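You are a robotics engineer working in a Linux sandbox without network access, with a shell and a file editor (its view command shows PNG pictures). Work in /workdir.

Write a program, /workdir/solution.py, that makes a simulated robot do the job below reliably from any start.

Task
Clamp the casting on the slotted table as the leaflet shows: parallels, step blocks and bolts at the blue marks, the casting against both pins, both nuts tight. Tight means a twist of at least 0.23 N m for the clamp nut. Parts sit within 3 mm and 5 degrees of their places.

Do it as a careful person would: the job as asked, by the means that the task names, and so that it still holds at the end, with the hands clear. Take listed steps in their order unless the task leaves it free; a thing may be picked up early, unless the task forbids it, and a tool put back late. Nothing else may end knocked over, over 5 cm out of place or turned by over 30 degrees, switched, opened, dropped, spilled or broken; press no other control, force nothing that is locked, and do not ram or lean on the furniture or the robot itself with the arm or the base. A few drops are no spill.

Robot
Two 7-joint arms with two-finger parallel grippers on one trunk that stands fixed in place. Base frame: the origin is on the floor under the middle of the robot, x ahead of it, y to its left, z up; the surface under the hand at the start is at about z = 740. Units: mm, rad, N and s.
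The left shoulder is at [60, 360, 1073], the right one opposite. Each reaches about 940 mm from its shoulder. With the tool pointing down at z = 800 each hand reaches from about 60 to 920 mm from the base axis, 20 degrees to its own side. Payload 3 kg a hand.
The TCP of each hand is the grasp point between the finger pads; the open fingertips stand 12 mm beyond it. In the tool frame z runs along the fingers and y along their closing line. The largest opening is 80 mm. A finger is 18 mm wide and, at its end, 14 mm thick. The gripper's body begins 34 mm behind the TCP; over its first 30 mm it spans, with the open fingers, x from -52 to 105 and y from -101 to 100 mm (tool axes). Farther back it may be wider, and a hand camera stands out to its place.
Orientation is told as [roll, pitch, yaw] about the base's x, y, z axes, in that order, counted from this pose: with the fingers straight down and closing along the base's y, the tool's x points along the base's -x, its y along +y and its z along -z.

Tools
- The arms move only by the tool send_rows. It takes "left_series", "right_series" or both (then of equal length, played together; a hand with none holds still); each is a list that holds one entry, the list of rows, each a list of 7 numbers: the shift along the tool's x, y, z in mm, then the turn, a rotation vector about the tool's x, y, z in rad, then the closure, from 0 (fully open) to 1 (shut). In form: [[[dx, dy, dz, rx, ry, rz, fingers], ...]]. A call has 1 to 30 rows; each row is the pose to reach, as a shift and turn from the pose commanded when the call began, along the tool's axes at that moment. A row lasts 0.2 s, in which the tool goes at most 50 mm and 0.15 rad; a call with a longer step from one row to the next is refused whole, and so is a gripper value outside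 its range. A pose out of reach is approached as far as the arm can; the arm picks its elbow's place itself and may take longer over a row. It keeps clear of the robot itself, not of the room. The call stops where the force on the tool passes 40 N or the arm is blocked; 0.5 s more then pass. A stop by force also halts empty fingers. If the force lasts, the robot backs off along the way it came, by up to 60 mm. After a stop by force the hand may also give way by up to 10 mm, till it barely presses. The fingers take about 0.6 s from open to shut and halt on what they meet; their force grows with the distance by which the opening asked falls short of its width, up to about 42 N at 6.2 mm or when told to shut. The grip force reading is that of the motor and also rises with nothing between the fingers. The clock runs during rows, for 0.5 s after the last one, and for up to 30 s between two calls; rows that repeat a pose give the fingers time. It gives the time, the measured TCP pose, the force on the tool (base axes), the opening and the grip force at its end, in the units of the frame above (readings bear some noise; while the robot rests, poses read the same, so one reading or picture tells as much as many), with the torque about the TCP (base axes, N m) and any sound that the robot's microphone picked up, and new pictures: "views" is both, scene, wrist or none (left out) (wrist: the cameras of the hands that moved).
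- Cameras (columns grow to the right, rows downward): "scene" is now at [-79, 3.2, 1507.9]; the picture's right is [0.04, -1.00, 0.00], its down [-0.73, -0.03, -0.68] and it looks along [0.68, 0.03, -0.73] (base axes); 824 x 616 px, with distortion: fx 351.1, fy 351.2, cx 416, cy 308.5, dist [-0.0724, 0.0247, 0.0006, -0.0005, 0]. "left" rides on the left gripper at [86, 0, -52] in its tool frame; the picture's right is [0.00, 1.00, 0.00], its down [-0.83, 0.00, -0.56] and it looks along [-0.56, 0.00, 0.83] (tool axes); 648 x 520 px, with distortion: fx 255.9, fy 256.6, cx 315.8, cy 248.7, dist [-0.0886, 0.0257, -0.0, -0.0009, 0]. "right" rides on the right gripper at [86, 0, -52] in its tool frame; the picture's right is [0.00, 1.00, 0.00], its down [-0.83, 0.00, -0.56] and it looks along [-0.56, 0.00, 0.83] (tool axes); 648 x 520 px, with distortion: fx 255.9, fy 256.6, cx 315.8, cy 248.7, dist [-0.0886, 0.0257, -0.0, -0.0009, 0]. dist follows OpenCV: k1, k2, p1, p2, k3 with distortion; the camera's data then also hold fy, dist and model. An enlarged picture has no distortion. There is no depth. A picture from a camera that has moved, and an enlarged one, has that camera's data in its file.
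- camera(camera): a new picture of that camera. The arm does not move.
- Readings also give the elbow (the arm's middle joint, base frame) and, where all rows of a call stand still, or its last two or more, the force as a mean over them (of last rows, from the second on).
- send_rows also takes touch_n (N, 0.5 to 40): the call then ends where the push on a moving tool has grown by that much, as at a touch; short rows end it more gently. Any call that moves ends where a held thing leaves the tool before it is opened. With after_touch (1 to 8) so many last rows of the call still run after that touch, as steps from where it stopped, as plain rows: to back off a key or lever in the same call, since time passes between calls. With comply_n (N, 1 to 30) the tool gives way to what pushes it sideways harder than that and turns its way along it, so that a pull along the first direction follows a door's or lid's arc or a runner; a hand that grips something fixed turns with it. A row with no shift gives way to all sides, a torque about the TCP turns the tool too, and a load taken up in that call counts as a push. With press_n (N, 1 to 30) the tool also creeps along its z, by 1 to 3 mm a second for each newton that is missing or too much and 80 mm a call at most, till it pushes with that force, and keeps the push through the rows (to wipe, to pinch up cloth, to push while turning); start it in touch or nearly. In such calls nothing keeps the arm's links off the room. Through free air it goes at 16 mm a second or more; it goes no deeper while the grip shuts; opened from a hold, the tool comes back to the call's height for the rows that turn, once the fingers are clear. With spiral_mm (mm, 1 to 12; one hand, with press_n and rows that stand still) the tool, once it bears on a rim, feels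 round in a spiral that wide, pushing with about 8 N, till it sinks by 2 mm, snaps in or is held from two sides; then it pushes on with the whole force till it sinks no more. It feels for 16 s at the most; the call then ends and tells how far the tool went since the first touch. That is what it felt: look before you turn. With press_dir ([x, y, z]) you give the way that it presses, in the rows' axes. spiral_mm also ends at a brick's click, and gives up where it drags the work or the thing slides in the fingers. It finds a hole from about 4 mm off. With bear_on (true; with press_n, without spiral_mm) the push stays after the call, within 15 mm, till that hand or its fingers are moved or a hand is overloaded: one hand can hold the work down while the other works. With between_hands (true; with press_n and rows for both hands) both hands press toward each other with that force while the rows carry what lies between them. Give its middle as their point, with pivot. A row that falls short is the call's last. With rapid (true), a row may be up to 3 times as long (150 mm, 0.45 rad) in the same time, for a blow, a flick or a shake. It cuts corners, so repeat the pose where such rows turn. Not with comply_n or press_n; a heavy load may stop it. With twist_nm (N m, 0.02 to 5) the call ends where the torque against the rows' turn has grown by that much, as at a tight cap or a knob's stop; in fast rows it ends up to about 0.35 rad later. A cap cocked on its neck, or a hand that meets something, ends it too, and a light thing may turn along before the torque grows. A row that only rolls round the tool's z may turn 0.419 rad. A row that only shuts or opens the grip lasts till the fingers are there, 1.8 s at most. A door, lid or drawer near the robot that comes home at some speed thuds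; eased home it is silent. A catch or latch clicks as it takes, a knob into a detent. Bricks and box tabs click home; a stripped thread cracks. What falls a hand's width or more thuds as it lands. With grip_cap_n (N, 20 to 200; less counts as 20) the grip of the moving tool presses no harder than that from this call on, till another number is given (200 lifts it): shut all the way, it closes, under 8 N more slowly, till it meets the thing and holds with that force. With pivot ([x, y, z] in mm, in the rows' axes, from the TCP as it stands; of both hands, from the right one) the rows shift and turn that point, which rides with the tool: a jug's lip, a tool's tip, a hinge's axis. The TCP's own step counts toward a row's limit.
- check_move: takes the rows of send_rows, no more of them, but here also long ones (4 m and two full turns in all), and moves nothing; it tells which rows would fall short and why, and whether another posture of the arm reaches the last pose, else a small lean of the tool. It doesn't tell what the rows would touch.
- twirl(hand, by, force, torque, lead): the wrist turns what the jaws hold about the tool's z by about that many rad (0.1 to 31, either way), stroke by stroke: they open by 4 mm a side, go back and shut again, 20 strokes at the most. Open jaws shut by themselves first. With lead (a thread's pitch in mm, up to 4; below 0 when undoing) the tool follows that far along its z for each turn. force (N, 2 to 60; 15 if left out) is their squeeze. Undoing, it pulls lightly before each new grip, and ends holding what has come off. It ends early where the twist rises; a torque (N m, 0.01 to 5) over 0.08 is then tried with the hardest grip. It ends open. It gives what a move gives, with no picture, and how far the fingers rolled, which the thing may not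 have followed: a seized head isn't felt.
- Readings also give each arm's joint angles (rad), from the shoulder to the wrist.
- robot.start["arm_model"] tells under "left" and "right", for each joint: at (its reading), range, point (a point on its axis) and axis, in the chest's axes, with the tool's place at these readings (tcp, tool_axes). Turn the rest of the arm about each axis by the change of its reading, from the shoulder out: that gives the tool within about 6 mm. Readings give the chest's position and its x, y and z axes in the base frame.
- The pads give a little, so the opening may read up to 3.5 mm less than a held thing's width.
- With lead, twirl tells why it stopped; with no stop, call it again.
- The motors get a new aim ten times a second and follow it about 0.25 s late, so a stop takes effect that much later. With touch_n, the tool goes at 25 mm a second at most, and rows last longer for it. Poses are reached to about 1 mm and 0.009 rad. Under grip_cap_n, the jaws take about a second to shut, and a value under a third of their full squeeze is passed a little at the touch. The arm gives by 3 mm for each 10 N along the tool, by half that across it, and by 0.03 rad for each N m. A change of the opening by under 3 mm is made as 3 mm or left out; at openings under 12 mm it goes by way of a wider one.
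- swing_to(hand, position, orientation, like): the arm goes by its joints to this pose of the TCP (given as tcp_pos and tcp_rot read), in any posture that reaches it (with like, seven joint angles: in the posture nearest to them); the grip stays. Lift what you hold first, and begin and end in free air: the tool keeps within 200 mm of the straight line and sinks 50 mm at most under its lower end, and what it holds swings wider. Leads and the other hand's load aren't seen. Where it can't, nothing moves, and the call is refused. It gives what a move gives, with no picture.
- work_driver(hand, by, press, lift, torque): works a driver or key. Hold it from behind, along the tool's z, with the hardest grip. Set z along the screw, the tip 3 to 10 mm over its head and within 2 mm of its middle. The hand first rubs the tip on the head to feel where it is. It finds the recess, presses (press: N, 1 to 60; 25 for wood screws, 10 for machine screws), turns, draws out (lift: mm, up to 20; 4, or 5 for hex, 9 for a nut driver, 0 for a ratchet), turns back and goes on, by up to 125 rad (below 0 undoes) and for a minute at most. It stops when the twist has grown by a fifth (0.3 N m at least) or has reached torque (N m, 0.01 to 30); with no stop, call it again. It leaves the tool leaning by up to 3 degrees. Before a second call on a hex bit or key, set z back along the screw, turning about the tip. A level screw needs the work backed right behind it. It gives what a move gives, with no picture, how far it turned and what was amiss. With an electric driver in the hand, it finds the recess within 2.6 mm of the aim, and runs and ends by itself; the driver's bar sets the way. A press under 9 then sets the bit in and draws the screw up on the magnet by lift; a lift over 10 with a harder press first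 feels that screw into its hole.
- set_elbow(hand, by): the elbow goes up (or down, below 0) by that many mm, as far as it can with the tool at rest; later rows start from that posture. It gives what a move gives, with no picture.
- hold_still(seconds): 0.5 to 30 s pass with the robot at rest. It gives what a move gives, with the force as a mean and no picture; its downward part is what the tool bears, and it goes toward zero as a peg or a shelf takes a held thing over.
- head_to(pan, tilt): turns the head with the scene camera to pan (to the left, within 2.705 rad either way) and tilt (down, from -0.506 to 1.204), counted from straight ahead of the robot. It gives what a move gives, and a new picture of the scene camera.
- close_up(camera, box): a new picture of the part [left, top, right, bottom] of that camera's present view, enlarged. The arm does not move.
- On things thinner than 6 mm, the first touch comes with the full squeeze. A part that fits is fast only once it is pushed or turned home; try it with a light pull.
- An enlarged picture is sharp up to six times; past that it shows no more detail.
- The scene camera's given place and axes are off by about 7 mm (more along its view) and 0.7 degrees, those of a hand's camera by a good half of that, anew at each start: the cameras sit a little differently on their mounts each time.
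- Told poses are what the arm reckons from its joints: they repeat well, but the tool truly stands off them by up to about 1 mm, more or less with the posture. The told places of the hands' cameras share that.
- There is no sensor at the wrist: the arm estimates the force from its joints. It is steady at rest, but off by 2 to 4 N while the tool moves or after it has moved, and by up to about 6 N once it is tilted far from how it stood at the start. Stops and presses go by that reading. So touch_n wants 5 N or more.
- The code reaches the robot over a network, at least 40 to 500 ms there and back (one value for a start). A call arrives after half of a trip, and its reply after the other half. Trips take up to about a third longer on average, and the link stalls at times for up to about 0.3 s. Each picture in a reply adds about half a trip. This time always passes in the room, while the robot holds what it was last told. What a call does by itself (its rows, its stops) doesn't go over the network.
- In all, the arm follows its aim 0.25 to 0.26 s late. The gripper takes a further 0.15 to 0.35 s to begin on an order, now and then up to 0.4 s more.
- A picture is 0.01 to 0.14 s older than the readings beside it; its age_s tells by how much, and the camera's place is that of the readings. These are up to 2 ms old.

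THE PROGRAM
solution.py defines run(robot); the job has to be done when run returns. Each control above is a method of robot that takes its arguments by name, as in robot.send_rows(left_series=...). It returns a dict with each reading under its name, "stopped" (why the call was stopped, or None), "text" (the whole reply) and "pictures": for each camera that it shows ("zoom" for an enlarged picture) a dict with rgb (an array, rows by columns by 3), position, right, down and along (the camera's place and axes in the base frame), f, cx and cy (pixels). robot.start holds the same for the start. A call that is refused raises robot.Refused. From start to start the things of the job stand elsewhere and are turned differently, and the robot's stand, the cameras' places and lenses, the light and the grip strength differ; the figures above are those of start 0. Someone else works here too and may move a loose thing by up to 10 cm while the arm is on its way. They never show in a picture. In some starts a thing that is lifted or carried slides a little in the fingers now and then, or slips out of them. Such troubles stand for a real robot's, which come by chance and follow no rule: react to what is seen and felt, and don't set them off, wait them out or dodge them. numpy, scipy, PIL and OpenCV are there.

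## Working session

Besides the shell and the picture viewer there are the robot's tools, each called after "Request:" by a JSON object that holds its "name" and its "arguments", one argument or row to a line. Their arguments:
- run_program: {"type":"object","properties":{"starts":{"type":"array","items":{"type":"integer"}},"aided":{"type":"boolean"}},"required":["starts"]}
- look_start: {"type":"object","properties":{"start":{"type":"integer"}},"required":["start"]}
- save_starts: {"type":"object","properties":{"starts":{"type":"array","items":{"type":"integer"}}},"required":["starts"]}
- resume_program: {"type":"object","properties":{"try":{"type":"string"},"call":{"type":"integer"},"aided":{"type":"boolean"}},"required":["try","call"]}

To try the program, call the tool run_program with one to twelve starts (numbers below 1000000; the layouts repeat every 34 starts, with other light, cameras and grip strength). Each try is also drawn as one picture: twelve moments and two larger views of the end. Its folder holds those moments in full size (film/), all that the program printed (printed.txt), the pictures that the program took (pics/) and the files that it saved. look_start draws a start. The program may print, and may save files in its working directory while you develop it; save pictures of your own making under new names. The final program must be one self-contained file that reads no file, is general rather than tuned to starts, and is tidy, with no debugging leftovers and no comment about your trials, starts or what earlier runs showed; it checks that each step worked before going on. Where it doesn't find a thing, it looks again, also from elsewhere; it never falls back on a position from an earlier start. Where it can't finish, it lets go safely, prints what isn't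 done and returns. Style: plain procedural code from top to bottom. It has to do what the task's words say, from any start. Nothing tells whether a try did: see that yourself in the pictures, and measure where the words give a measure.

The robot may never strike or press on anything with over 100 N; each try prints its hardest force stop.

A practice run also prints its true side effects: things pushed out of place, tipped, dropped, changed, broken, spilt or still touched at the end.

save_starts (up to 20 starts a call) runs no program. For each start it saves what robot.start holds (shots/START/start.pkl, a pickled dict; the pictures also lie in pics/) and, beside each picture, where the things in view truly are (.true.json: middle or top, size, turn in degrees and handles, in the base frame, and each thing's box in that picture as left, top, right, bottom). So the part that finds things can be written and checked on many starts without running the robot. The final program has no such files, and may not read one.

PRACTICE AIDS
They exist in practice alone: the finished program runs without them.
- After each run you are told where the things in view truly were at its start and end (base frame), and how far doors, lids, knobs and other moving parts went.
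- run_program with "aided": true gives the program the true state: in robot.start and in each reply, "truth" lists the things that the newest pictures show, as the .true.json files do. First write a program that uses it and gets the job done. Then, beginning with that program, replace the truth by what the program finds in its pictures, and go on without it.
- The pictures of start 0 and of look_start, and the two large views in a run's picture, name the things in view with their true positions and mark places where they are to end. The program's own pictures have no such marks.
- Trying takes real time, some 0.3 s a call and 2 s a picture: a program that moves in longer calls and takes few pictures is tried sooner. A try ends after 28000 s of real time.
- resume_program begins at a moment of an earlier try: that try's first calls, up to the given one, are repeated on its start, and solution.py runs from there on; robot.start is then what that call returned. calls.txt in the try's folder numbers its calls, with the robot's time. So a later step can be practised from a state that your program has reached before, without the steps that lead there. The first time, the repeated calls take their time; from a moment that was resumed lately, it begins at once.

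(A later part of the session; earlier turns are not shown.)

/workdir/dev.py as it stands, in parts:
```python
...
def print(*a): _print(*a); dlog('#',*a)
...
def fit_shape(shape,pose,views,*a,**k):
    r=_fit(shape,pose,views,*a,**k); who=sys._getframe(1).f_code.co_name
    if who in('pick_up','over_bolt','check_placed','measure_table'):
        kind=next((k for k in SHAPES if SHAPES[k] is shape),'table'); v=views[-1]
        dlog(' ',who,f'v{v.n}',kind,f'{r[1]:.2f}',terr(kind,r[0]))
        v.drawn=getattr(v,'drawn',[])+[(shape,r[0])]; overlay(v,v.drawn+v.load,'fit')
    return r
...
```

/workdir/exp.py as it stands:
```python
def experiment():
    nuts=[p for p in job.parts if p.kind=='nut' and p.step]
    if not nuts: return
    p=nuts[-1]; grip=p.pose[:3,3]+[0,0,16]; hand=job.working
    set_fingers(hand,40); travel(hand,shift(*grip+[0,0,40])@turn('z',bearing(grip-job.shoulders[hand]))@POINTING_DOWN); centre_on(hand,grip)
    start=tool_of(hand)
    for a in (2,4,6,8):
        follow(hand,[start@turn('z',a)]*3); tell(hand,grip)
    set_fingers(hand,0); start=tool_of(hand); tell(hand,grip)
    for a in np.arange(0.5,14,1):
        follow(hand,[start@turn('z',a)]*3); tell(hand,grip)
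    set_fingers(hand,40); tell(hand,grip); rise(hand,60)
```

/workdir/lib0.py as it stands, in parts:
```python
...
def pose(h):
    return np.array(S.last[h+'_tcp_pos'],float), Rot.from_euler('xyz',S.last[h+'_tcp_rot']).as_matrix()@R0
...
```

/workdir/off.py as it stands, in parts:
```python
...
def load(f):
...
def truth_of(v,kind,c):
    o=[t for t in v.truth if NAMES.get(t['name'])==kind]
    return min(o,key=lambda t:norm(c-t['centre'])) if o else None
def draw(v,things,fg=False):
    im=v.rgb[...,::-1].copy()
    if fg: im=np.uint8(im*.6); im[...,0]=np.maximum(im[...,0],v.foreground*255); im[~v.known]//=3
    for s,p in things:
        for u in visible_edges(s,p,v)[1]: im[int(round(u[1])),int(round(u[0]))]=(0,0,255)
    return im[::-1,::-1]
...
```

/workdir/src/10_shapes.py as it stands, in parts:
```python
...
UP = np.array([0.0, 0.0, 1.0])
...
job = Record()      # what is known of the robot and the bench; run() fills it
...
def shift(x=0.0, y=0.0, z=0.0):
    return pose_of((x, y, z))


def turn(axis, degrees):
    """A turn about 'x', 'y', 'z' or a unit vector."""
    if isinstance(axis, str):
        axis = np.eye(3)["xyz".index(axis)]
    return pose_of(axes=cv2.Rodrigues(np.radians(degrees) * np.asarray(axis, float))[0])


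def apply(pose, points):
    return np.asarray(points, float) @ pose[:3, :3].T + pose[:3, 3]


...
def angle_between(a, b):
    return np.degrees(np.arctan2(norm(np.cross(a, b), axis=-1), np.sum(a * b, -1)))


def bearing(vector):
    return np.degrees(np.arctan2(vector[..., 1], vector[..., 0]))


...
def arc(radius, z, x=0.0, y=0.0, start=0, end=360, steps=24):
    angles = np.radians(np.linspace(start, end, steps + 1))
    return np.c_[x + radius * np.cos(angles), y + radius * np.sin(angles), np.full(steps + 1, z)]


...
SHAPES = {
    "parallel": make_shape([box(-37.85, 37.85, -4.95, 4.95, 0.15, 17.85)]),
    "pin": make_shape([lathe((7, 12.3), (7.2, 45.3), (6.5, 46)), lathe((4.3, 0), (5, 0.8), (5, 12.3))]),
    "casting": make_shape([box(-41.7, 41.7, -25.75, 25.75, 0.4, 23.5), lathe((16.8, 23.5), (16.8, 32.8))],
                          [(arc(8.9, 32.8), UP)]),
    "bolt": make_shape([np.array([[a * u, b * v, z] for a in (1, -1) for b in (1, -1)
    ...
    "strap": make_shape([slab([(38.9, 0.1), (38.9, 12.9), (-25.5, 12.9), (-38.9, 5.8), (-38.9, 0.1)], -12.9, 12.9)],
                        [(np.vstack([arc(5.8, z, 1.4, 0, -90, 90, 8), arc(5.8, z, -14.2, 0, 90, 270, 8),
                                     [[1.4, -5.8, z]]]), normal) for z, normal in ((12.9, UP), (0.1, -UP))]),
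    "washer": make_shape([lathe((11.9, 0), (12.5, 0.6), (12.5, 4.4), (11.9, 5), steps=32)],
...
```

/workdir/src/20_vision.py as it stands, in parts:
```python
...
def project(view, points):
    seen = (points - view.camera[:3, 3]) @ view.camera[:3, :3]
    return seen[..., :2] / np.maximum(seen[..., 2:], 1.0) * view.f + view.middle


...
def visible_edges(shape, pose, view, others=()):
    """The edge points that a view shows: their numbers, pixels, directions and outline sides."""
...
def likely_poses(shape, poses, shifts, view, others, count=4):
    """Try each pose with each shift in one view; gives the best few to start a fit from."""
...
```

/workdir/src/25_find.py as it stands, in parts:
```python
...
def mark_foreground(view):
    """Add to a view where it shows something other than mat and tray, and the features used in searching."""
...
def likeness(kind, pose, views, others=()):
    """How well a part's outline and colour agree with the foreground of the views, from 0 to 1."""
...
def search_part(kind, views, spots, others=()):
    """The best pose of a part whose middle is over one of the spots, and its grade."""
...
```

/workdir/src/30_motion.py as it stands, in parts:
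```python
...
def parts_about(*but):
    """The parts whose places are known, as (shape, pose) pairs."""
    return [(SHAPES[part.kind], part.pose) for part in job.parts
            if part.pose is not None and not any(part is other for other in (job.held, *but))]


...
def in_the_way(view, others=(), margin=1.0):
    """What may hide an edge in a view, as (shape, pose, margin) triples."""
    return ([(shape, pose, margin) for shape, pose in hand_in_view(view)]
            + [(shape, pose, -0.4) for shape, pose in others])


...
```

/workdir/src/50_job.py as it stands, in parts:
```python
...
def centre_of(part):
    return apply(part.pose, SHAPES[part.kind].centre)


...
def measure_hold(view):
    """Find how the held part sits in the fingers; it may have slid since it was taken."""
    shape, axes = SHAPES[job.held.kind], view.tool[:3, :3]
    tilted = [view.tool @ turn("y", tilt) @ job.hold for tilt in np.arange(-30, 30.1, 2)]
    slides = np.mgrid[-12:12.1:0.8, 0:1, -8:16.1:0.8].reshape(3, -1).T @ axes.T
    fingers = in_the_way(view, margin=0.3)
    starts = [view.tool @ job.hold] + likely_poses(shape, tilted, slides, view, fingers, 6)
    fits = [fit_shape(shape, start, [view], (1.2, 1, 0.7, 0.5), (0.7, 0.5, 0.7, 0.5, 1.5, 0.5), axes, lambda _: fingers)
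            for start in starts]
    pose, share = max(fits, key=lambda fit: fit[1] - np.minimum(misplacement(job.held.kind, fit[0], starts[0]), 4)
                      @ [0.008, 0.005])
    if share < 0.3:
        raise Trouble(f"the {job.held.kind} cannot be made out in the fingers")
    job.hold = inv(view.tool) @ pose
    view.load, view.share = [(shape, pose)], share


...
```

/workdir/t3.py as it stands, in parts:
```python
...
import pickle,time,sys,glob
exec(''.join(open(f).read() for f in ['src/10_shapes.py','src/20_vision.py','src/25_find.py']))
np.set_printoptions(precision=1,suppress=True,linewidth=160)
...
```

View /workdir/m.png

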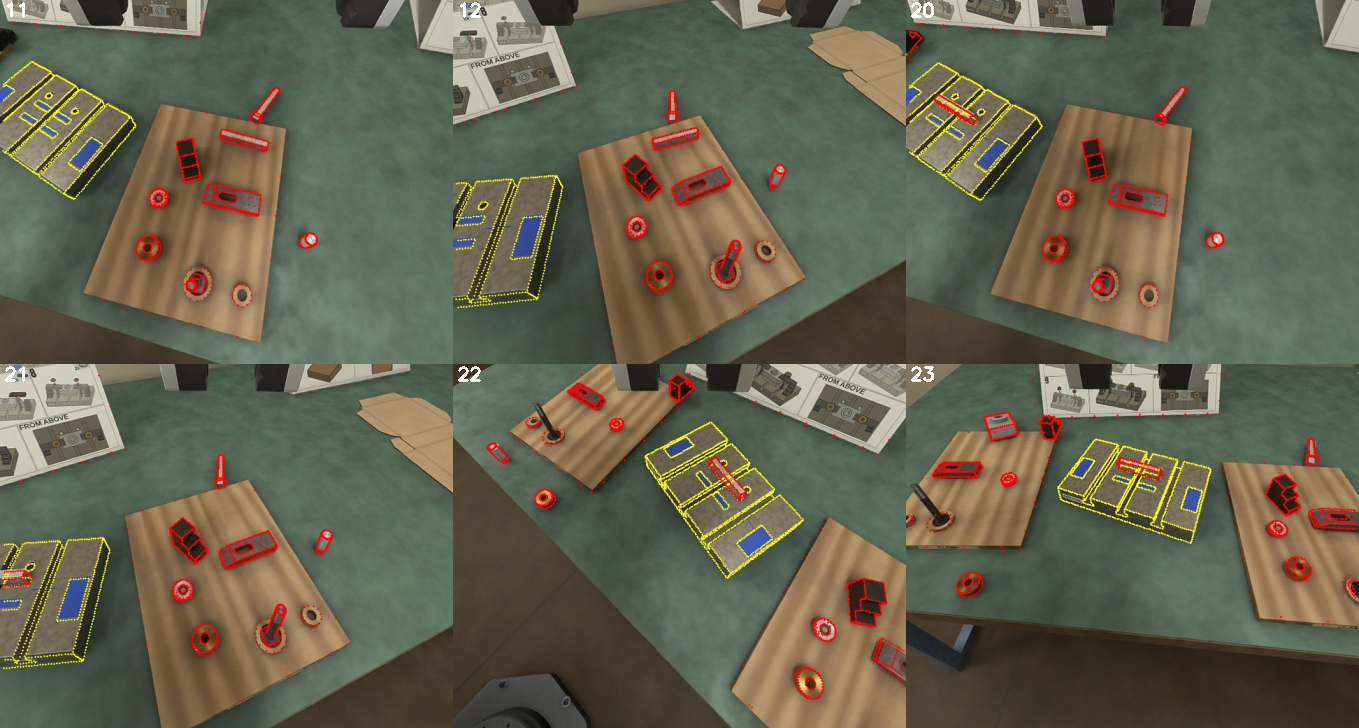

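```bash
cd /workdir; cat t8.py; cat > t11.py <<'E'
from off import *
d,V=load('runs/017_start14/d080_stock.pkl'); part=job.parts[d['focus']]
for v in V: mark_foreground(v)
shape=SHAPES[part.kind]; others=parts_about(part)
tr=truth_of(V[0],part.kind,centre_of(part)); print(tr['centre'],centre_of(part)-tr['centre'])
for s in [np.zeros(3)]+[2.5*a*sg for a in np.eye(3) for sg in (1,-1)]:
    t=time.time(); p,sh=fit_shape(shape,shift(*s)@part.pose,V,(3,2,1.5,1,1),others=lambda view: in_the_way(view, others))
    print(s,'%.2f %.2f'%(sh,likeness(part.kind,p,V,others)),apply(p,shape.centre)-tr['centre'],'%.2f'%(time.time()-t))
spots = centre_of(part)[:2] + np.mgrid[-15:15.1:2.5, -15:15.1:2.5].reshape(2, -1).T
p,g=search_part(part.kind,V,spots,others); print(g,apply(p,shape.centre)-tr['centre'])
cv2.imwrite('m.png',np.hstack([draw(v,[(shape,p)]) for v in V]))
E
python3 t11.py
```

```text
from off import *
R={}
for f in sorted(sum([glob.glob(f'runs/{r}*/d*hold.pkl') for r in sys.argv[1:]],[])):
    d,V=load(f); v=V[0]; S=SHAPES[job.held.kind]; h0=job.hold
    try: measure_hold(v)
    except Trouble as e: print(f,e); continue
    p=v.tool@job.hold; c=apply(p,S.centre); t=truth_of(v,job.held.kind,c)
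    try: T=measure_table(v); tt=truth_of(v,'table',c); e0=apply(T,TABLE.centre)-tt['centre']
    except: e0=0
    print(f[5:16],f[-12:-9],job.held.kind,round(v.share,2),'moved',(apply(job.hold,S.centre)-apply(h0,S.centre)).round(1),'err',((c-t['centre']-e0)@v.tool[:3,:3]).round(1),round(angle_between(p[:3,2],UP),1),t['tilt'])
[725.0, 327.0, 766.0] [ 2.68  0.12 -2.81]
[0. 0. 0.] 0.70 1.00 [ 1.11  0.28 -2.62] 0.03
[2.5 0.  0. ] 0.47 0.98 [2.12 0.09 2.21] 0.03
[-2.5 -0.  -0. ] 0.70 1.00 [ 1.1   0.28 -2.59] 0.03
[0.  2.5 0. ] 0.68 0.99 [ 1.28  0.71 -2.95] 0.03
[-0.  -2.5 -0. ] 0.60 0.98 [ 1.34 -1.18 -3.06] 0.03
[0.  0.  2.5] 0.70 1.00 [ 0.69  0.13 -1.21] 0.03
[-0.  -0.  -2.5] 0.70 1.00 [ 1.12  0.28 -2.64] 0.03
0.7071911406943203 [ 1.06  0.26 -2.48]
```

View /workdir/m.png

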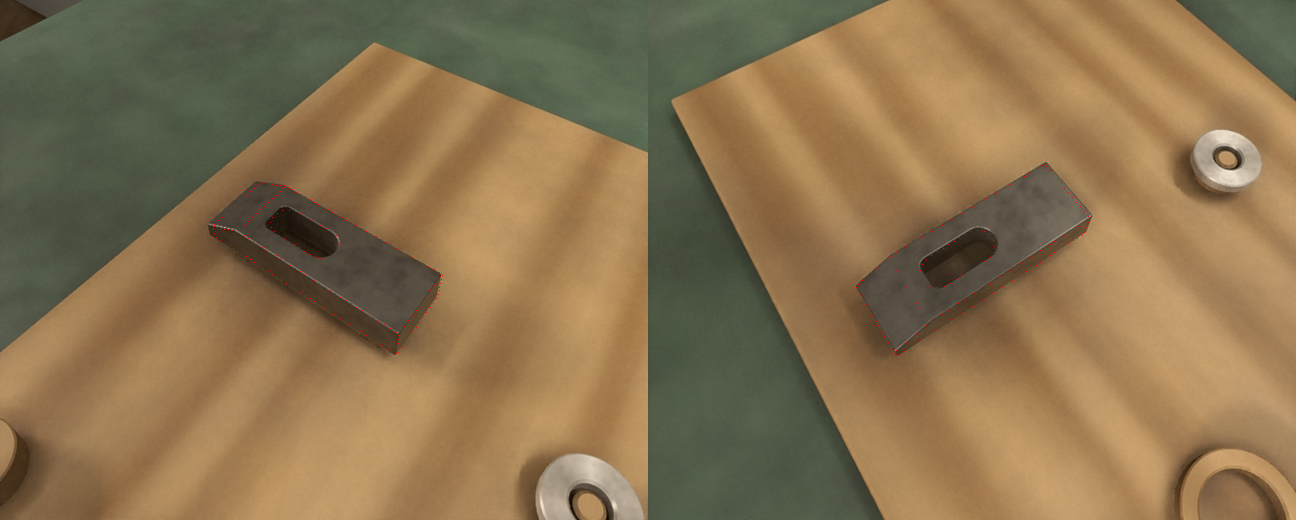

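```bash
cd /workdir; cat >> t11.py <<'E'
T=shift(725,327,760)@turn('z',round(bearing(part.pose[:3,0])/90)*90)
for vs in ([V[0]],[V[1]],V):
  for reaches in ((1,1,1),(2,1.5,1,0.7,0.7),(3,2,1.5,1,1)):
    p,sh=fit_shape(shape,T,vs,reaches,(5,5,5 if len(vs)>1 else .1,10,10,10)); print(len(vs),reaches,'%.2f'%sh,p[:3,3]-T[:3,3],angle_between(p[:3,2],UP).round(1))
def crop(v,p,r=130,k=3):
    c=project(v,apply(p,shape.centre)); M=np.array([[k,0,-k*(c[0]-r)],[0,k,-k*(c[1]-r*.8)]],float)
    im=cv2.warpAffine(np.uint8(255*(v.rgb[...,::-1]/255)**.6),M,(2*r*k,int(1.6*r*k)),flags=cv2.INTER_CUBIC)
    for u in visible_edges(shape,p,v)[1]: cv2.circle(im,tuple(np.int32(np.rint(M@np.r_[u,1]))),1,(0,0,255),-1)
    return im[::-1,::-1]
p,sh=fit_shape(shape,T,V,(1,1,1))
cv2.imwrite('m.png',np.hstack([crop(v,p) for v in V]))
E
python3 t11.py | tail -9
```

```text
1 (1, 1, 1) 0.78 [-1.21  0.01  0.  ] 3.4
1 (2, 1.5, 1, 0.7, 0.7) 0.80 [-1.03 -0.03 -0.  ] 0.3
1 (3, 2, 1.5, 1, 1) 0.80 [-1.03 -0.04 -0.  ] 0.3
1 (1, 1, 1) 0.92 [ 0.28  0.13 -0.  ] 0.2
1 (2, 1.5, 1, 0.7, 0.7) 0.92 [ 0.28  0.13 -0.  ] 0.2
1 (3, 2, 1.5, 1, 1) 0.92 [ 0.28  0.13 -0.  ] 0.2
2 (1, 1, 1) 0.73 [ 0.4   0.12 -0.44] 0.3
2 (2, 1.5, 1, 0.7, 0.7) 0.73 [ 0.57  0.03 -1.27] 0.7
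2 (3, 2, 1.5, 1, 1) 0.70 [ 1.18  0.16 -3.06] 1.2
```

View /workdir/m.png

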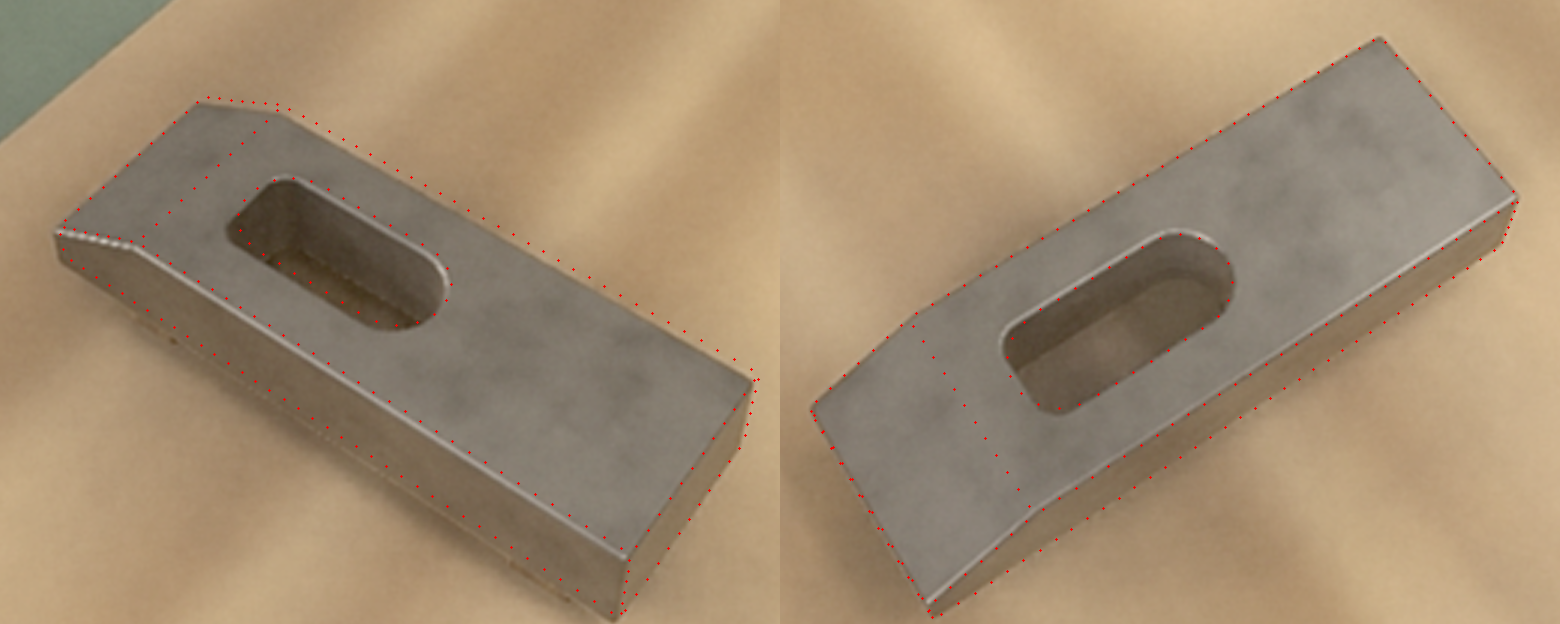

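```bash
cd /workdir; for k in measure_table pick_up over_bolt; do echo -n "$k: "; cat runs/01[57]_*/dev.txt | grep "  $k " | awk '{print $6}' | sort -n | awk '{a[NR]=$1} END{print NR,a[1],a[2],a[3],a[int(NR*.05)],a[int(NR/2)]}'; done; python3 - <<'E'
p='src/10_shapes.py'; s=open(p).read()
def rep(a,b,n=1):
    global s
    assert s.count(a)>=1,a
    s=s.replace(a,b) if n==0 else s.replace(a,b,n)
rep('''[(np.vstack([arc(5.8, z, 1.4, 0, -90, 90, 8), arc(5.8, z, -14.2, 0, 90, 270, 8),
                                     [[1.4, -5.8, z]]]), normal) for z, normal in ((12.9, UP), (0.1, -UP))]),''',
'''[(np.vstack([arc(5.8, z, 1.4, 0, -90, 90, 8), arc(3, z, -17, 2.8, 90, 180, 3),
                                     arc(3, z, -17, -2.8, 180, 270, 3), [[1.4, -5.8, z]]]), normal)
                         for z, normal in ((12.9, UP), (0.1, -UP))]),''')
open(p,'w').write(s)
p='src/50_job.py'; s=open(p).read()
rep('''    slides = np.mgrid[-12:12.1:0.8, 0:1, -8:16.1:0.8].reshape(3, -1).T @ axes.T
    fingers = in_the_way(view, margin=0.3)
    starts = [view.tool @ job.hold] + likely_poses(shape, tilted, slides, view, fingers, 6)
    fits = [fit_shape(shape, start, [view], (1.2, 1, 0.7, 0.5), (0.7, 0.5, 0.7, 0.5, 1.5, 0.5), axes, lambda _: fingers)
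            for start in starts]
''','''    slides = np.mgrid[-12:12.1:0.8, -0.8:0.9:0.8, -8:16.1:0.8].reshape(3, -1).T @ axes.T
    fingers = in_the_way(view, margin=0.3)
    starts = [view.tool @ job.hold] + likely_poses(shape, tilted, slides, view, fingers, 8)
    fits = [fit_shape(shape, start, [view], reaches, (0.7, 0.5, 0.7, 0.5, 1.5, 0.5), axes, lambda _: fingers)
            for start in starts for reaches in ((1.2, 1, 0.7, 0.5), (3, 2, 1.2, 0.7, 0.5))]
''')
open(p,'w').write(s)
E
time python3 t8.py 017 > t8.out; python3 - <<'E'
import re,numpy as np
L=open('/workdir/t8.out').read().splitlines(); print(len(L))
E=[]
for l in L:
    m=re.search(r'err \[([^\]]*)\]',l)
    if not m: print(l); continue
    e=np.array(m.group(1).split(),float); E.append(e)
    if abs(e).max()>1.15 or float(l.split()[3])<0.72: print(l)
print(np.mean(E,0),np.std(E,0))
E
```

```text
measure_table: 194 0.67 0.74 0.77 0.81 0.88
pick_up: 123 0.58 0.58 0.59 0.75 0.85
over_bolt: 40 0.37 0.38 0.39 0.38 0.74
73
017_start14 057 casting 0.81 moved [-0.4 -0.1 -0.5] err [-1.2 -0.   0.6] 0.1 0
017_start14 089 strap 0.83 moved [-0.6 -0.5  0.8] err [-1.1 -1.4  0.8] 0.7 0
017_start15 033 pin 0.79 moved [-0.6 -0.   0.8] err [-1.8  0.   0.6] 0.3 1
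017_start15 038 casting 0.92 moved [ 0.1  0.6 -0.2] err [-6.6 -0.3  6.5] 102.5 78
017_start15 056 bolt 0.84 moved [0.1 0.8 0.1] err [ 1.3  0.7 -1.4] 0.5 0
017_start15 085 washer 0.8 moved [0.3 0.4 0.8] err [ 1.1  0.3 -1.6] 0.4 1
017_start15 090 washer 0.82 moved [0.2 0.1 0.7] err [ 1.1 -0.5 -1.7] 179.0 1
017_start15 109 nut 0.78 moved [-0.2  0.1  0.5] err [-1.2  0.6 -0.3] 0.6 2
017_start15 114 nut 0.8 moved [-1.   0.1  0.6] err [-1.5 -0.3  0.2] 1.4 3
017_start5/ 073 washer 0.68 moved [ 0.2 -0.3  0.1] err [ 0.  -0.6  0.2] 0.6 3
017_start5/ 088 nut 0.84 moved [-0.6  0.2 -0.3] err [ 0.1 -0.4 -1.3] 25.6 29
017_start8/ 067 pin 0.85 moved [0.9 1.  0.5] err [-0.6 -1.2  0.3] 0.3 1
017_start8/ 072 casting 0.85 moved [-0.2  0.8 -1.3] err [ 0.2  1.3 -1. ] 1.5 1
017_start8/ 081 bolt 0.84 moved [-0.7  0.3  1.5] err [-2.   0.1  1.5] 0.4 1
017_start8/ 086 bolt 0.83 moved [-0.1  0.5 -0.1] err [ 0.   1.6 -1.2] 0.6 1
017_start8/ 091 block 0.9 moved [-0.7  0.1 -0.2] err [-0.2  1.8 -0.2] 0.4 1
017_start8/ 096 block 0.91 moved [12.3  0.7 11.9] err [-0.3  1.3  0. ] 1.1 0
017_start8/ 105 strap 0.87 moved [-0.   0.5 -0.7] err [0.1 1.2 0.4] 0.1 0
017_start8/ 114 strap 0.85 moved [-0.1  0.7  0.3] err [ 0.1 -1.2  0. ] 0.5 0
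017_start8/ 119 strap 0.85 moved [-0.3  0.2  0.1] err [-0.2 -1.5 -0.9] 0.4 0
017_start8/ 129 strap 0.87 moved [-0.4  1.1  0.5] err [ 0.1  1.2 -0.4] 0.5 0
[-0.27260274 -0.09589041 -0.17260274] [1.00917168 0.66732719 0.96645947]
real	0m56.881s
user	0m54.939s
sys	0m1.699s
```

```bash
cd /workdir && wc -l src/*.py dev.py exp.py && cat src/50_job.py
```

```text
  197 src/10_shapes.py
  229 src/20_vision.py
  268 src/25_find.py
  253 src/30_motion.py
  192 src/40_plan.py
  488 src/50_job.py
  108 dev.py
   12 exp.py
 1747 total


# ---------------------------------------------------------------- keeping track of the bench

def centre_of(part):
    return apply(part.pose, SHAPES[part.kind].centre)


def forget(part):
    job.parts = [other for other in job.parts if other is not part]


def take_stock(views, focus=None):
    """Bring the list of loose parts up to date with these views."""
    for view in views:
        mark_foreground(view)
    for part in list(job.parts):
        shape, others = SHAPES[part.kind], parts_about(part)
        if part.step or not all(in_picture(view, project(view, apply(part.pose, shape.corners))).mean() > 0.7
                                for view in views):
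            continue
        pose, share = fit_shape(shape, part.pose, views, (3, 2, 1.5, 1, 1), others=lambda view: in_the_way(view, others))
        offers = [(pose, share * likeness(part.kind, pose, views, others))]
        if part is focus:
            spots = centre_of(part)[:2] + np.mgrid[-15:15.1:2.5, -15:15.1:2.5].reshape(2, -1).T
            offers.append(search_part(part.kind, views, spots, others))
        part.pose, part.grade = max(offers, key=lambda offer: offer[1])
        if part.grade < 0.4:
            forget(part)
    sure = [part.kind for part in job.parts if part.step or part.grade > 0.55]
    wanted = [kind for kind in SHAPES for _ in range(2 - (kind == "casting") - sure.count(kind))]
    for kind, pose, grade in find_parts(views, wanted, parts_about()):
        job.parts.append(Record(kind=kind, pose=pose, grade=grade, step=None))


def survey(hand, point, swing=0):
    """Two wide views of the bench around a point."""
    views = look_at(hand, point, 440, 260, [(swing - 15 * HANDS[hand], 82), (swing + 20 * HANDS[hand], 58)])
    note_bench(views)
    return views


def get_bearings():
    """Find the table, calibrate the hand cameras on it, then find the leaflet, the trays and the parts."""
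    for hand in HANDS:
        park(hand)
    for pan, tilt in ((0.0, 0.82), (0.25, 0.9), (-0.25, 0.75)):
        table, score = table_from_marks(make_view(command("head_to", pan=pan, tilt=tilt)["pictures"]["scene"], "scene"))
        if score < 0.15:
            continue
        job.table = table
        views = [view for hand in HANDS
                 for view in look_at(hand, table[:3, 3], 250, 115, [(0, 45), (-55, 60), (55, 60)])]
        if calibrate_cameras(views):
            break
    else:
        raise Trouble("the slotted table was not found")
    learn_mat_colour(views)
    behind = job.table[:3, 3] + [230, 0, -32]
    for hand in reversed(HANDS):
        if job.leaflet is None:
            find_leaflet(look_at(hand, behind, 520, 300, [(0, 55)])[0])
        for swing in (0, 35, -35):
            views = survey(hand, job.table[:3, 3] + [-15, 300 * HANDS[hand], -30], swing)
            if find_tray(hand, views):
                break
        take_stock(views)


def nearer_hand(point):
    return min(HANDS, key=lambda hand: norm(point - job.shoulders[hand]) - 60 * (hand == job.working))


def find_loose_part(kind, side):
    """A part of this kind, seen from close by, with those views."""
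    middle = job.table[:3, 3] - [0, 0, 30]
    sign = np.sign(side)
    places = [middle + [x, y * sign, 0] for x, y in ((-15, 300), (-100, 0), (-15, -300), (0, 550), (0, -550))]
    surveys = [(place, swing) for swing in (0, 50, -50) for place in places]
    for _ in range(25):
        offers = [part for part in job.parts if part.kind == kind and not part.step]
        if not offers:
            if not surveys:
                break
            place, swing = surveys.pop(0)
            take_stock(survey(nearer_hand(place), place, swing))
            continue
        part = max(offers, key=lambda part: min(part.grade, 0.6) + 0.1 * np.tanh(sign * (part.pose[1, 3] - middle[1]) / 200))
        point = centre_of(part)
        hand = nearer_hand(point)
        views = look_at(hand, point, 210, 85, [(40 * HANDS[hand], 52), (-30 * HANDS[hand], 66)])
        take_stock(views, part)
        if any(part is other for other in job.parts) and norm(centre_of(part) - point) < 40:
            return part, views
    raise Trouble(f"no {kind} was found")


# ---------------------------------------------------------------- taking and setting down

def pick_up(part, plan, views):
    """Check from above that the part is still there, take it and lift it."""
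    hand, shape, others = plan.hand, SHAPES[part.kind], parts_about(part)
    set_fingers(hand, plan.opening)
    travel(hand, shift(z=45) @ part.pose @ plan.tool)
    view = picture_of(hand, centre_of(part), shape.radius + 20)
    pose, share = fit_shape(shape, part.pose, [view], (2, 1.5, 1, 1), (1, 1, 0.5, 1, 1, 1.5),
                            others=lambda view: in_the_way(view, others))
    if share < 0.3:
        raise Trouble(f"the {part.kind} is not where it was")
    part.pose = pose
    grip = pose @ plan.tool
    for height, step in ((24, 10), (12, 4), (0, 2.5)):
        if move(hand, shift(z=height) @ grip, step, touch_n=8):
            raise Trouble(f"the fingers met something at the {part.kind}")
    set_fingers(hand, 0)
    if not -3.8 < opening_of(hand) - plan.width < 1.5:
        set_fingers(hand, plan.opening)
        raise Trouble(f"the fingers did not close on the {part.kind}")
    job.held, job.grip, job.hold = part, plan, inv(plan.tool)
    if move(hand, shift(z=25) @ tool_of(hand), 3.0, touch_n=15):
        let_go(hand)
        raise Trouble(f"the {part.kind} did not come free")


def measure_hold(view):
    """Find how the held part sits in the fingers; it may have slid since it was taken."""
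    shape, axes = SHAPES[job.held.kind], view.tool[:3, :3]
    tilted = [view.tool @ turn("y", tilt) @ job.hold for tilt in np.arange(-30, 30.1, 2)]
    slides = np.mgrid[-12:12.1:0.8, -0.8:0.9:0.8, -8:16.1:0.8].reshape(3, -1).T @ axes.T
    fingers = in_the_way(view, margin=0.3)
    starts = [view.tool @ job.hold] + likely_poses(shape, tilted, slides, view, fingers, 8)
    fits = [fit_shape(shape, start, [view], reaches, (0.7, 0.5, 0.7, 0.5, 1.5, 0.5), axes, lambda _: fingers)
            for start in starts for reaches in ((1.2, 1, 0.7, 0.5), (3, 2, 1.2, 0.7, 0.5))]
    pose, share = max(fits, key=lambda fit: fit[1] - np.minimum(misplacement(job.held.kind, fit[0], starts[0]), 4)
                      @ [0.008, 0.005])
    if share < 0.3:
        raise Trouble(f"the {job.held.kind} cannot be made out in the fingers")
    job.hold = inv(view.tool) @ pose
    view.load, view.share = [(shape, pose)], share


def measure_table(view, *but):
    """The table's pose as this view shows it."""
    others = parts_about(*but)
    table, share = fit_shape(TABLE, job.table, [view], (2.5, 2, 1.5, 1, 0.7), (1.5, 1.5, 1, 0.3, 0.3, 0.5),
                             others=lambda view: in_the_way(view, others))
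    if share < 0.2:
        raise Trouble("the table is not where it was")
    return table


def held_pose(hand):
    return tool_of(hand) @ job.hold


def carry(hand, pose, step=5.0, touch=8.0):
    """Move the held part straight to a pose; tells whether it met something."""
    return move(hand, pose @ inv(job.hold), step, touch_n=touch)


def line_up(hand, pose):
    """Bring the held part exactly to a pose in free air."""
    for height in (3.0, 1.5, 0.5, 0.0):
        if carry(hand, shift(z=height) @ pose):
            raise Trouble(f"the {job.held.kind} met something")
        if height < 2 and norm((held_pose(hand) - pose)[:2, 3]) < 0.2:
            break


def lower(hand, goal, step=0.7):
    """Lower the held part till it touches; gives its height above the goal."""
    carry(hand, shift(z=-3) @ goal, step, 6.0)
    return held_pose(hand)[2, 3] - goal[2, 3]


def let_go(hand, gap=4.0):
    """Open the fingers by so much on each side of the held part."""
    job.held.pose = held_pose(hand)
    job.held = None
    set_fingers(hand, job.grip.width + 2 * gap)


def hover_over(hand, goal, height):
    """Hold the part above its goal, and give the goal as the hand's camera shows it."""
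    travel(hand, shift(z=height) @ goal @ inv(job.hold))
    view = picture_of(hand, apply(goal, SHAPES[job.held.kind].centre) + [0, 0, height / 2], 55)
    measure_hold(view)
    return measure_table(view) @ inv(job.table) @ goal, view


def set_down(hand, goal, gap=4.0):
    """Stand the held part on what is under its goal."""
    line_up(hand, shift(z=3) @ goal)
    if lower(hand, goal) > 3:
        raise Trouble(f"something is under the {job.held.kind}")
    let_go(hand, gap)


def stop_over(hand, goal):
    """Put the held part down on a free spot."""
    travel(hand, shift(z=15) @ goal @ inv(job.hold))
    measure_hold(picture_of(hand, apply(held_pose(hand), SHAPES[job.held.kind].centre), 50))
    set_down(hand, goal)
    rise(hand, 45)


def feel_into_place(hand, goal, mouth):
    """Start the held part into a hole, or over a bolt, that it meets at the height of mouth above the goal."""
    line_up(hand, shift(z=mouth + 2) @ goal)
    if carry(hand, shift(z=mouth - 4) @ goal, 0.5, 6.0):
        down = tool_of(hand)[2, :3] * -1
        reply = command("send_rows", **rows_for(hand, [tool_of(hand)] * 5), press_n=8, spiral_mm=2.5, press_dir=down.tolist())
        print("SPIRAL", reply["text"][-400:], held_pose(hand)[:3, 3] - goal[:3, 3])
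        goal = shift(*(held_pose(hand) - goal)[:2, 3]) @ goal
    return goal


def place_plain(hand, goal):
    set_down(hand, hover_over(hand, goal, 14)[0])


def place_parallel(hand, goal):
    """Opening fingers spring wide, so beside the other parallel it is set down short and pushed into place."""
    part, forward = job.held, job.table[:3, 0]
    inward = -forward * np.sign(apply(inv(job.table), goal[:3, 3])[0])
    goal, _ = hover_over(hand, goal, 14)
    if job.grip.width > 12 or not any(other.step for other in job.parts):
        return set_down(hand, goal)
    set_down(hand, shift(*-8 * inward) @ goal, 2.0)
    distance = (goal - part.pose)[:3, 3] @ inward
    gap = (opening_of(hand) - 10) / 2
    start = tool_of(hand)
    for reach in (distance - 1, distance + gap, distance):
        move(hand, shift(*reach * inward) @ start, 1.0, touch_n=8)
    part.pose = shift(*distance * inward) @ part.pose


def place_pin(hand, goal):
    goal, _ = hover_over(hand, goal, 26)
    if lower(hand, feel_into_place(hand, goal, 12), 1.0) > 1.5:
        raise Trouble("the pin does not go into its hole")
    let_go(hand)


def place_casting(hand, goal):
    """Set the casting down just short of the pins, then push it against them with the near finger."""
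    forward = job.table[:3, 0]
    set_down(hand, shift(*-1.2 * forward) @ hover_over(hand, goal, 24)[0])
    start = tool_of(hand)
    if not move(hand, shift(*9 * forward) @ start, 0.4, touch_n=6):
        raise Trouble("the casting does not come up against the pins")
    move(hand, shift(*forward) @ start)


def place_bolt(hand, goal):
    """Feel the table's top with the bolt's head, then slide the head into the slot from the front."""
    forward, outward = job.table[:3, 0], job.table[:3, 1] * np.sign(apply(inv(job.table), goal[:3, 3])[1])
    on_top = shift(*(-55 * forward + 22 * outward + 19 * UP))
    goal, _ = hover_over(hand, on_top @ goal, 12)
    line_up(hand, shift(z=2.5) @ goal)
    height = lower(hand, goal, 0.4)
    if abs(height) > 2.5:
        raise Trouble("the bolt does not meet the table's top")
    goal = shift(z=height + 0.75) @ inv(on_top) @ goal
    mouth = shift(*-84 * forward) @ goal
    rise(hand, 6)
    carry(hand, shift(z=25) @ mouth)
    for side, up in ((0, 0), (0, 0.5), (0, -0.5), (0.6, 0), (-0.6, 0)):
        offset = shift(*(side * outward + up * UP))
        line_up(hand, offset @ mouth)
        if not carry(hand, shift(*18 * forward) @ offset @ mouth, 1.0, 7.0) and not carry(hand, offset @ goal, 3.0, 14.0):
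            break
        print("bolt stuck", apply(inv(job.table), held_pose(hand)[:3, 3]))
        carry(hand, offset @ mouth, 3.0, 20.0)
    else:
        raise Trouble("the bolt does not go into its slot")
    let_go(hand)


def over_bolt(hand, goal):
    """Look at the bolt past the held part; gives the goal as seen, and the way from there to the bolt's top."""
    bolt = min((part for part in job.parts if part.kind == "bolt" and part.step), key=lambda part: norm(centre_of(part) - goal[:3, 3]))
    mouth = apply(bolt.pose, [0, 0, 87])[2] - goal[2, 3]
    tool = goal @ inv(job.hold)
    overhang = np.max((apply(goal, SHAPES[job.held.kind].corners) - centre_of(bolt)) @ tool[:3, 0])
    aside = shift(*-unit(tool[:3, 0] * [1, 1, 0]) * max(0.0, overhang - 10))
    seen, view = hover_over(hand, aside @ goal, mouth + 14)
    local = seen @ inv(aside @ goal)
    others = [(TABLE, job.table)] + parts_about(bolt)
    pose, share = fit_shape(SHAPES["bolt"], local @ bolt.pose, [view], (3, 2, 1.5, 1, 0.7, 0.5), (1.5, 0.7, 0.1, 0.3, 0.3, 0.1),
                            job.table[:3, :3], lambda view: in_the_way(view, others))
    if share < 0.3:
        raise Trouble("the bolt is not where it was")
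    goal = local @ goal
    return goal, np.r_[(apply(pose, [0, 0, 87]) - goal[:3, 3])[:2], mouth]


def place_strap(hand, goal):
    goal, top = over_bolt(hand, goal)
    forward = job.table[:3, 0]
    if lower(hand, feel_into_place(hand, shift(*forward * (top @ forward)) @ goal, top[2]), 1.0) > 2.5:
        raise Trouble("the strap does not go down over the bolt")
    let_go(hand)


def place_washer(hand, goal):
    """The fingertips reach below the washer, so it is let go before they touch the strap."""
    goal, top = over_bolt(hand, goal)
    goal = feel_into_place(hand, shift(*top[:2]) @ goal, top[2])
    if carry(hand, shift(z=3.5) @ goal, 1.0, 6.0) and held_pose(hand)[2, 3] > goal[2, 3] + 6:
        raise Trouble("the washer does not go down over the bolt")
    let_go(hand)


def start_thread(hand):
    """Turn the nut back a little on its bolt, then forward, and try it with a light pull."""
    start, axis = tool_of(hand), held_pose(hand)[:3, 3]
    follow(hand, [turned_about(start, axis, turn("z", angle)) for angle in range(6, 61, 6)])
    stuck = follow(hand, [shift(z=-PITCH * angle / 360) @ turned_about(start, axis, turn("z", 60 - angle))
                          for angle in range(6, 181, 6)], twist_nm=0.3)
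    start = tool_of(hand)
    if not move(hand, shift(z=7) @ start, 0.5, touch_n=7):
        raise Trouble("the nut has not caught the thread")
    print("pull", stuck, tool_of(hand)[:3, 3] - start[:3, 3], job.readings[hand + "_wrist_force"])
    move(hand, start)


def centre_on(hand, point):
    """Bring the open hand upright to a point, without rolling it."""
    tool = tool_of(hand)
    move(hand, pose_of(point, (aligning(tool[:3, 2], -UP) @ tool)[:3, :3]))


def is_tight(hand):
    """Whether the nut between the fingers stands the twist that a tight one has to."""
    set_fingers(hand, 0)
    start = tool_of(hand)
    tight = follow(hand, [start @ turn("z", 0.5 * row) for row in range(1, 31)], twist_nm=TWIST)
    set_fingers(hand, 38)
    return tight


def place_nut(hand, goal):
    goal, top = over_bolt(hand, goal)
    line_up(hand, shift(*top + 2 * UP) @ goal)
    height = lower(hand, shift(*top[:2]) @ goal, 0.5)
    if abs(height - top[2] + 0.8) > 2.5:
        raise Trouble("the nut does not meet the bolt's top")
    start_thread(hand)
    grip = goal[:3, 3] + [0, 0, 16]
    nut = job.held
    let_go(hand)
    nut.pose = goal
    rolled = 0.0
    while rolled < 55:
        centre_on(hand, grip + UP * max(0.0, height - PITCH * (rolled + 3) / (2 * np.pi)))
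        reply = command("twirl", hand=hand, by=5.2, force=20, torque=TWIST, lead=PITCH)
        rolled += reply["fingers rolled"]
        job.closure[hand] = 1 - opening_of(hand) / 80
        tell(hand, grip)
        if reply["stopped"]:
            centre_on(hand, grip)
            print("tight", is_tight(hand), rolled)
            tell(hand, grip)
            break


# ---------------------------------------------------------------- the job

# The leaflet's steps: a kind of part, its place on the table, and how it gets there.
STEPS = [Record(kind=kind, name=name, pose=pose, place=place) for kind, name, pose, place in (
    ("parallel", "back parallel", shift(14.3) @ turn("z", 90), place_parallel),
    ("parallel", "front parallel", shift(-14.3) @ turn("z", 90), place_parallel),
    ("pin", "right pin", shift(33, -30, -12), place_pin),
    ("pin", "left pin", shift(33, 30, -12), place_pin),
    ("casting", "casting", shift(0, 0, 18) @ turn("z", 90), place_casting),
    ("bolt", "left bolt", shift(0, 60, -19), place_bolt),
    ("bolt", "right bolt", shift(0, -60, -19), place_bolt),
    ("block", "right step block", shift(-12, -99), place_plain),
    ("block", "left step block", shift(-12, 99), place_plain),
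    ("strap", "left strap", shift(0, 69, 42) @ turn("z", 90), place_strap),
    ("strap", "right strap", shift(0, -69, 42) @ turn("z", -90), place_strap),
    ("washer", "right washer", shift(0, -60, 55), place_washer),
    ("washer", "left washer", shift(0, 60, 55), place_washer),
    ("nut", "left nut", shift(0, 60, 60), place_nut),
    ("nut", "right nut", shift(0, -60, 60), place_nut))]


def misplacement(kind, pose, goal):
    """How far a part is from its goal, in mm and degrees."""
    shape = SHAPES[kind]
    poses = np.array(lookalikes(kind, pose))
    turns = angle_between(poses[:, :3, 2], goal[:3, 2])
    if kind not in ROUND:
        turns = np.maximum(turns, angle_between(poses[:, :3, 0], goal[:3, 0]))
    return norm(apply(pose, shape.centre) - apply(goal, shape.centre)), turns.min()


def check_placed(hand, part, step):
    """Rise from a part that was set in its place and see whether it sits there."""
    shape, others = SHAPES[part.kind], [(TABLE, job.table)] + parts_about(part)
    rise(hand, 45)
    view = picture_of(hand, centre_of(part), 60)
    local = measure_table(view) @ inv(job.table)
    goal = local @ job.table @ step.pose
    seated = min(lookalikes(part.kind, goal), key=lambda pose: norm(pose - part.pose))
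    pose, share = max((fit_shape(shape, start, [view], reaches, (2, 2, 0.2, 0.3, 0.3, 3),
                                 others=lambda view: in_the_way(view, others))
                       for start in (seated, shift(*(part.pose - seated)[:2, 3]) @ seated)
                       for reaches in ((3, 2, 1.5, 1, 0.7), (1, 1, 0.7))), key=lambda fit: fit[1])
    part.pose = inv(local) @ pose
    distance, angle = misplacement(part.kind, part.pose, job.table @ step.pose)
    print(f"{step.name}: {distance:.1f} mm and {angle:.1f} degrees from its place ({share:.2f})")
    if share < 0.3 or distance > 2.2 or angle > 3.5:
        raise Trouble(f"the {step.name} does not sit in its place")
    part.step = step


def put_aside(hand):
    """Stand the held part on a free spot, the way up that it was to go."""
    part, heights = job.held, grown(height_map(furniture() + parts_about()), 2)
    attitude = pose_of(axes=job.grip.goal[:3, :3])
    foot = apply(attitude, SHAPES[part.kind].corners)[:, 2].min()
    goals = [shift(*spot) @ turn("z", yaw) @ shift(z=-foot) @ attitude for spot in free_spots(part) for yaw in range(0, 360, 30)]
    for goal in sorted(goals, key=lambda goal: strain(hand, goal @ inv(job.hold))):
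        tool = goal @ inv(job.hold)
        if headroom(heights, apply(tool, hand_points(job.grip.width + 19))) > -3 and within_reach(hand, [tool]):
            travel(hand, shift(z=10) @ tool)
            lower(hand, shift(z=-8) @ goal)
            break
    let_go(hand)


def recover():
    """After a mishap, get the working hand clear and put down what it still holds."""
    hand = job.working
    try:
        rise(hand, 40)
        if job.held:
            put_aside(hand)
            rise(hand, 40)
    except Trouble as trouble:
        print(trouble)


def do_step(step):
    side = step.pose[1, 3] or (1 if step.kind == "casting" else -1)
    spare = shift(z=2.5 * (step.kind == "washer"))
    for _ in range(8):
        try:
            part, views = find_loose_part(step.kind, side)
            plan = plan_move(part, lookalikes(step.kind, spare @ job.table @ step.pose), final=True)
            if plan is None:
                plan = plan_stopover(part)
                pick_up(part, plan, views)
                stop_over(plan.hand, plan.goal)
                continue
            pick_up(part, plan, views)
            step.place(plan.hand, inv(spare) @ plan.goal)
            check_placed(plan.hand, part, step)
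            park(plan.hand)
            return
        except Trouble as trouble:
            print(f"{step.name}: {trouble}")
            recover()
    raise Trouble(f"the {step.name} could not be put in its place")


def begin(robot):
    start = robot.start
    job.robot, job.readings, job.working = robot, start, None
    job.closure = {hand: 0.0 for hand in HANDS}
    job.table = job.leaflet = job.bench = job.held = None
    job.parts, job.trays, job.mount_error, job.mat_colour, job.wood_colour = [], {}, {}, {}, {}
    chest = pose_of(start["chest position"], np.transpose(start["chest axes"]))
    job.shoulders = {hand: apply(chest, start["arm_model"][hand]["point"][1]) for hand in HANDS}
    job.mounts = {hand: inv(tool_of(hand)) @ make_view(start["pictures"][hand], hand).told for hand in HANDS}


def run(robot):
    begin(robot)
    try:
        get_bearings()
        for step in STEPS:
            do_step(step)
    except Trouble as trouble:
        print(f"Not done: {trouble}")
    park(job.working)
```

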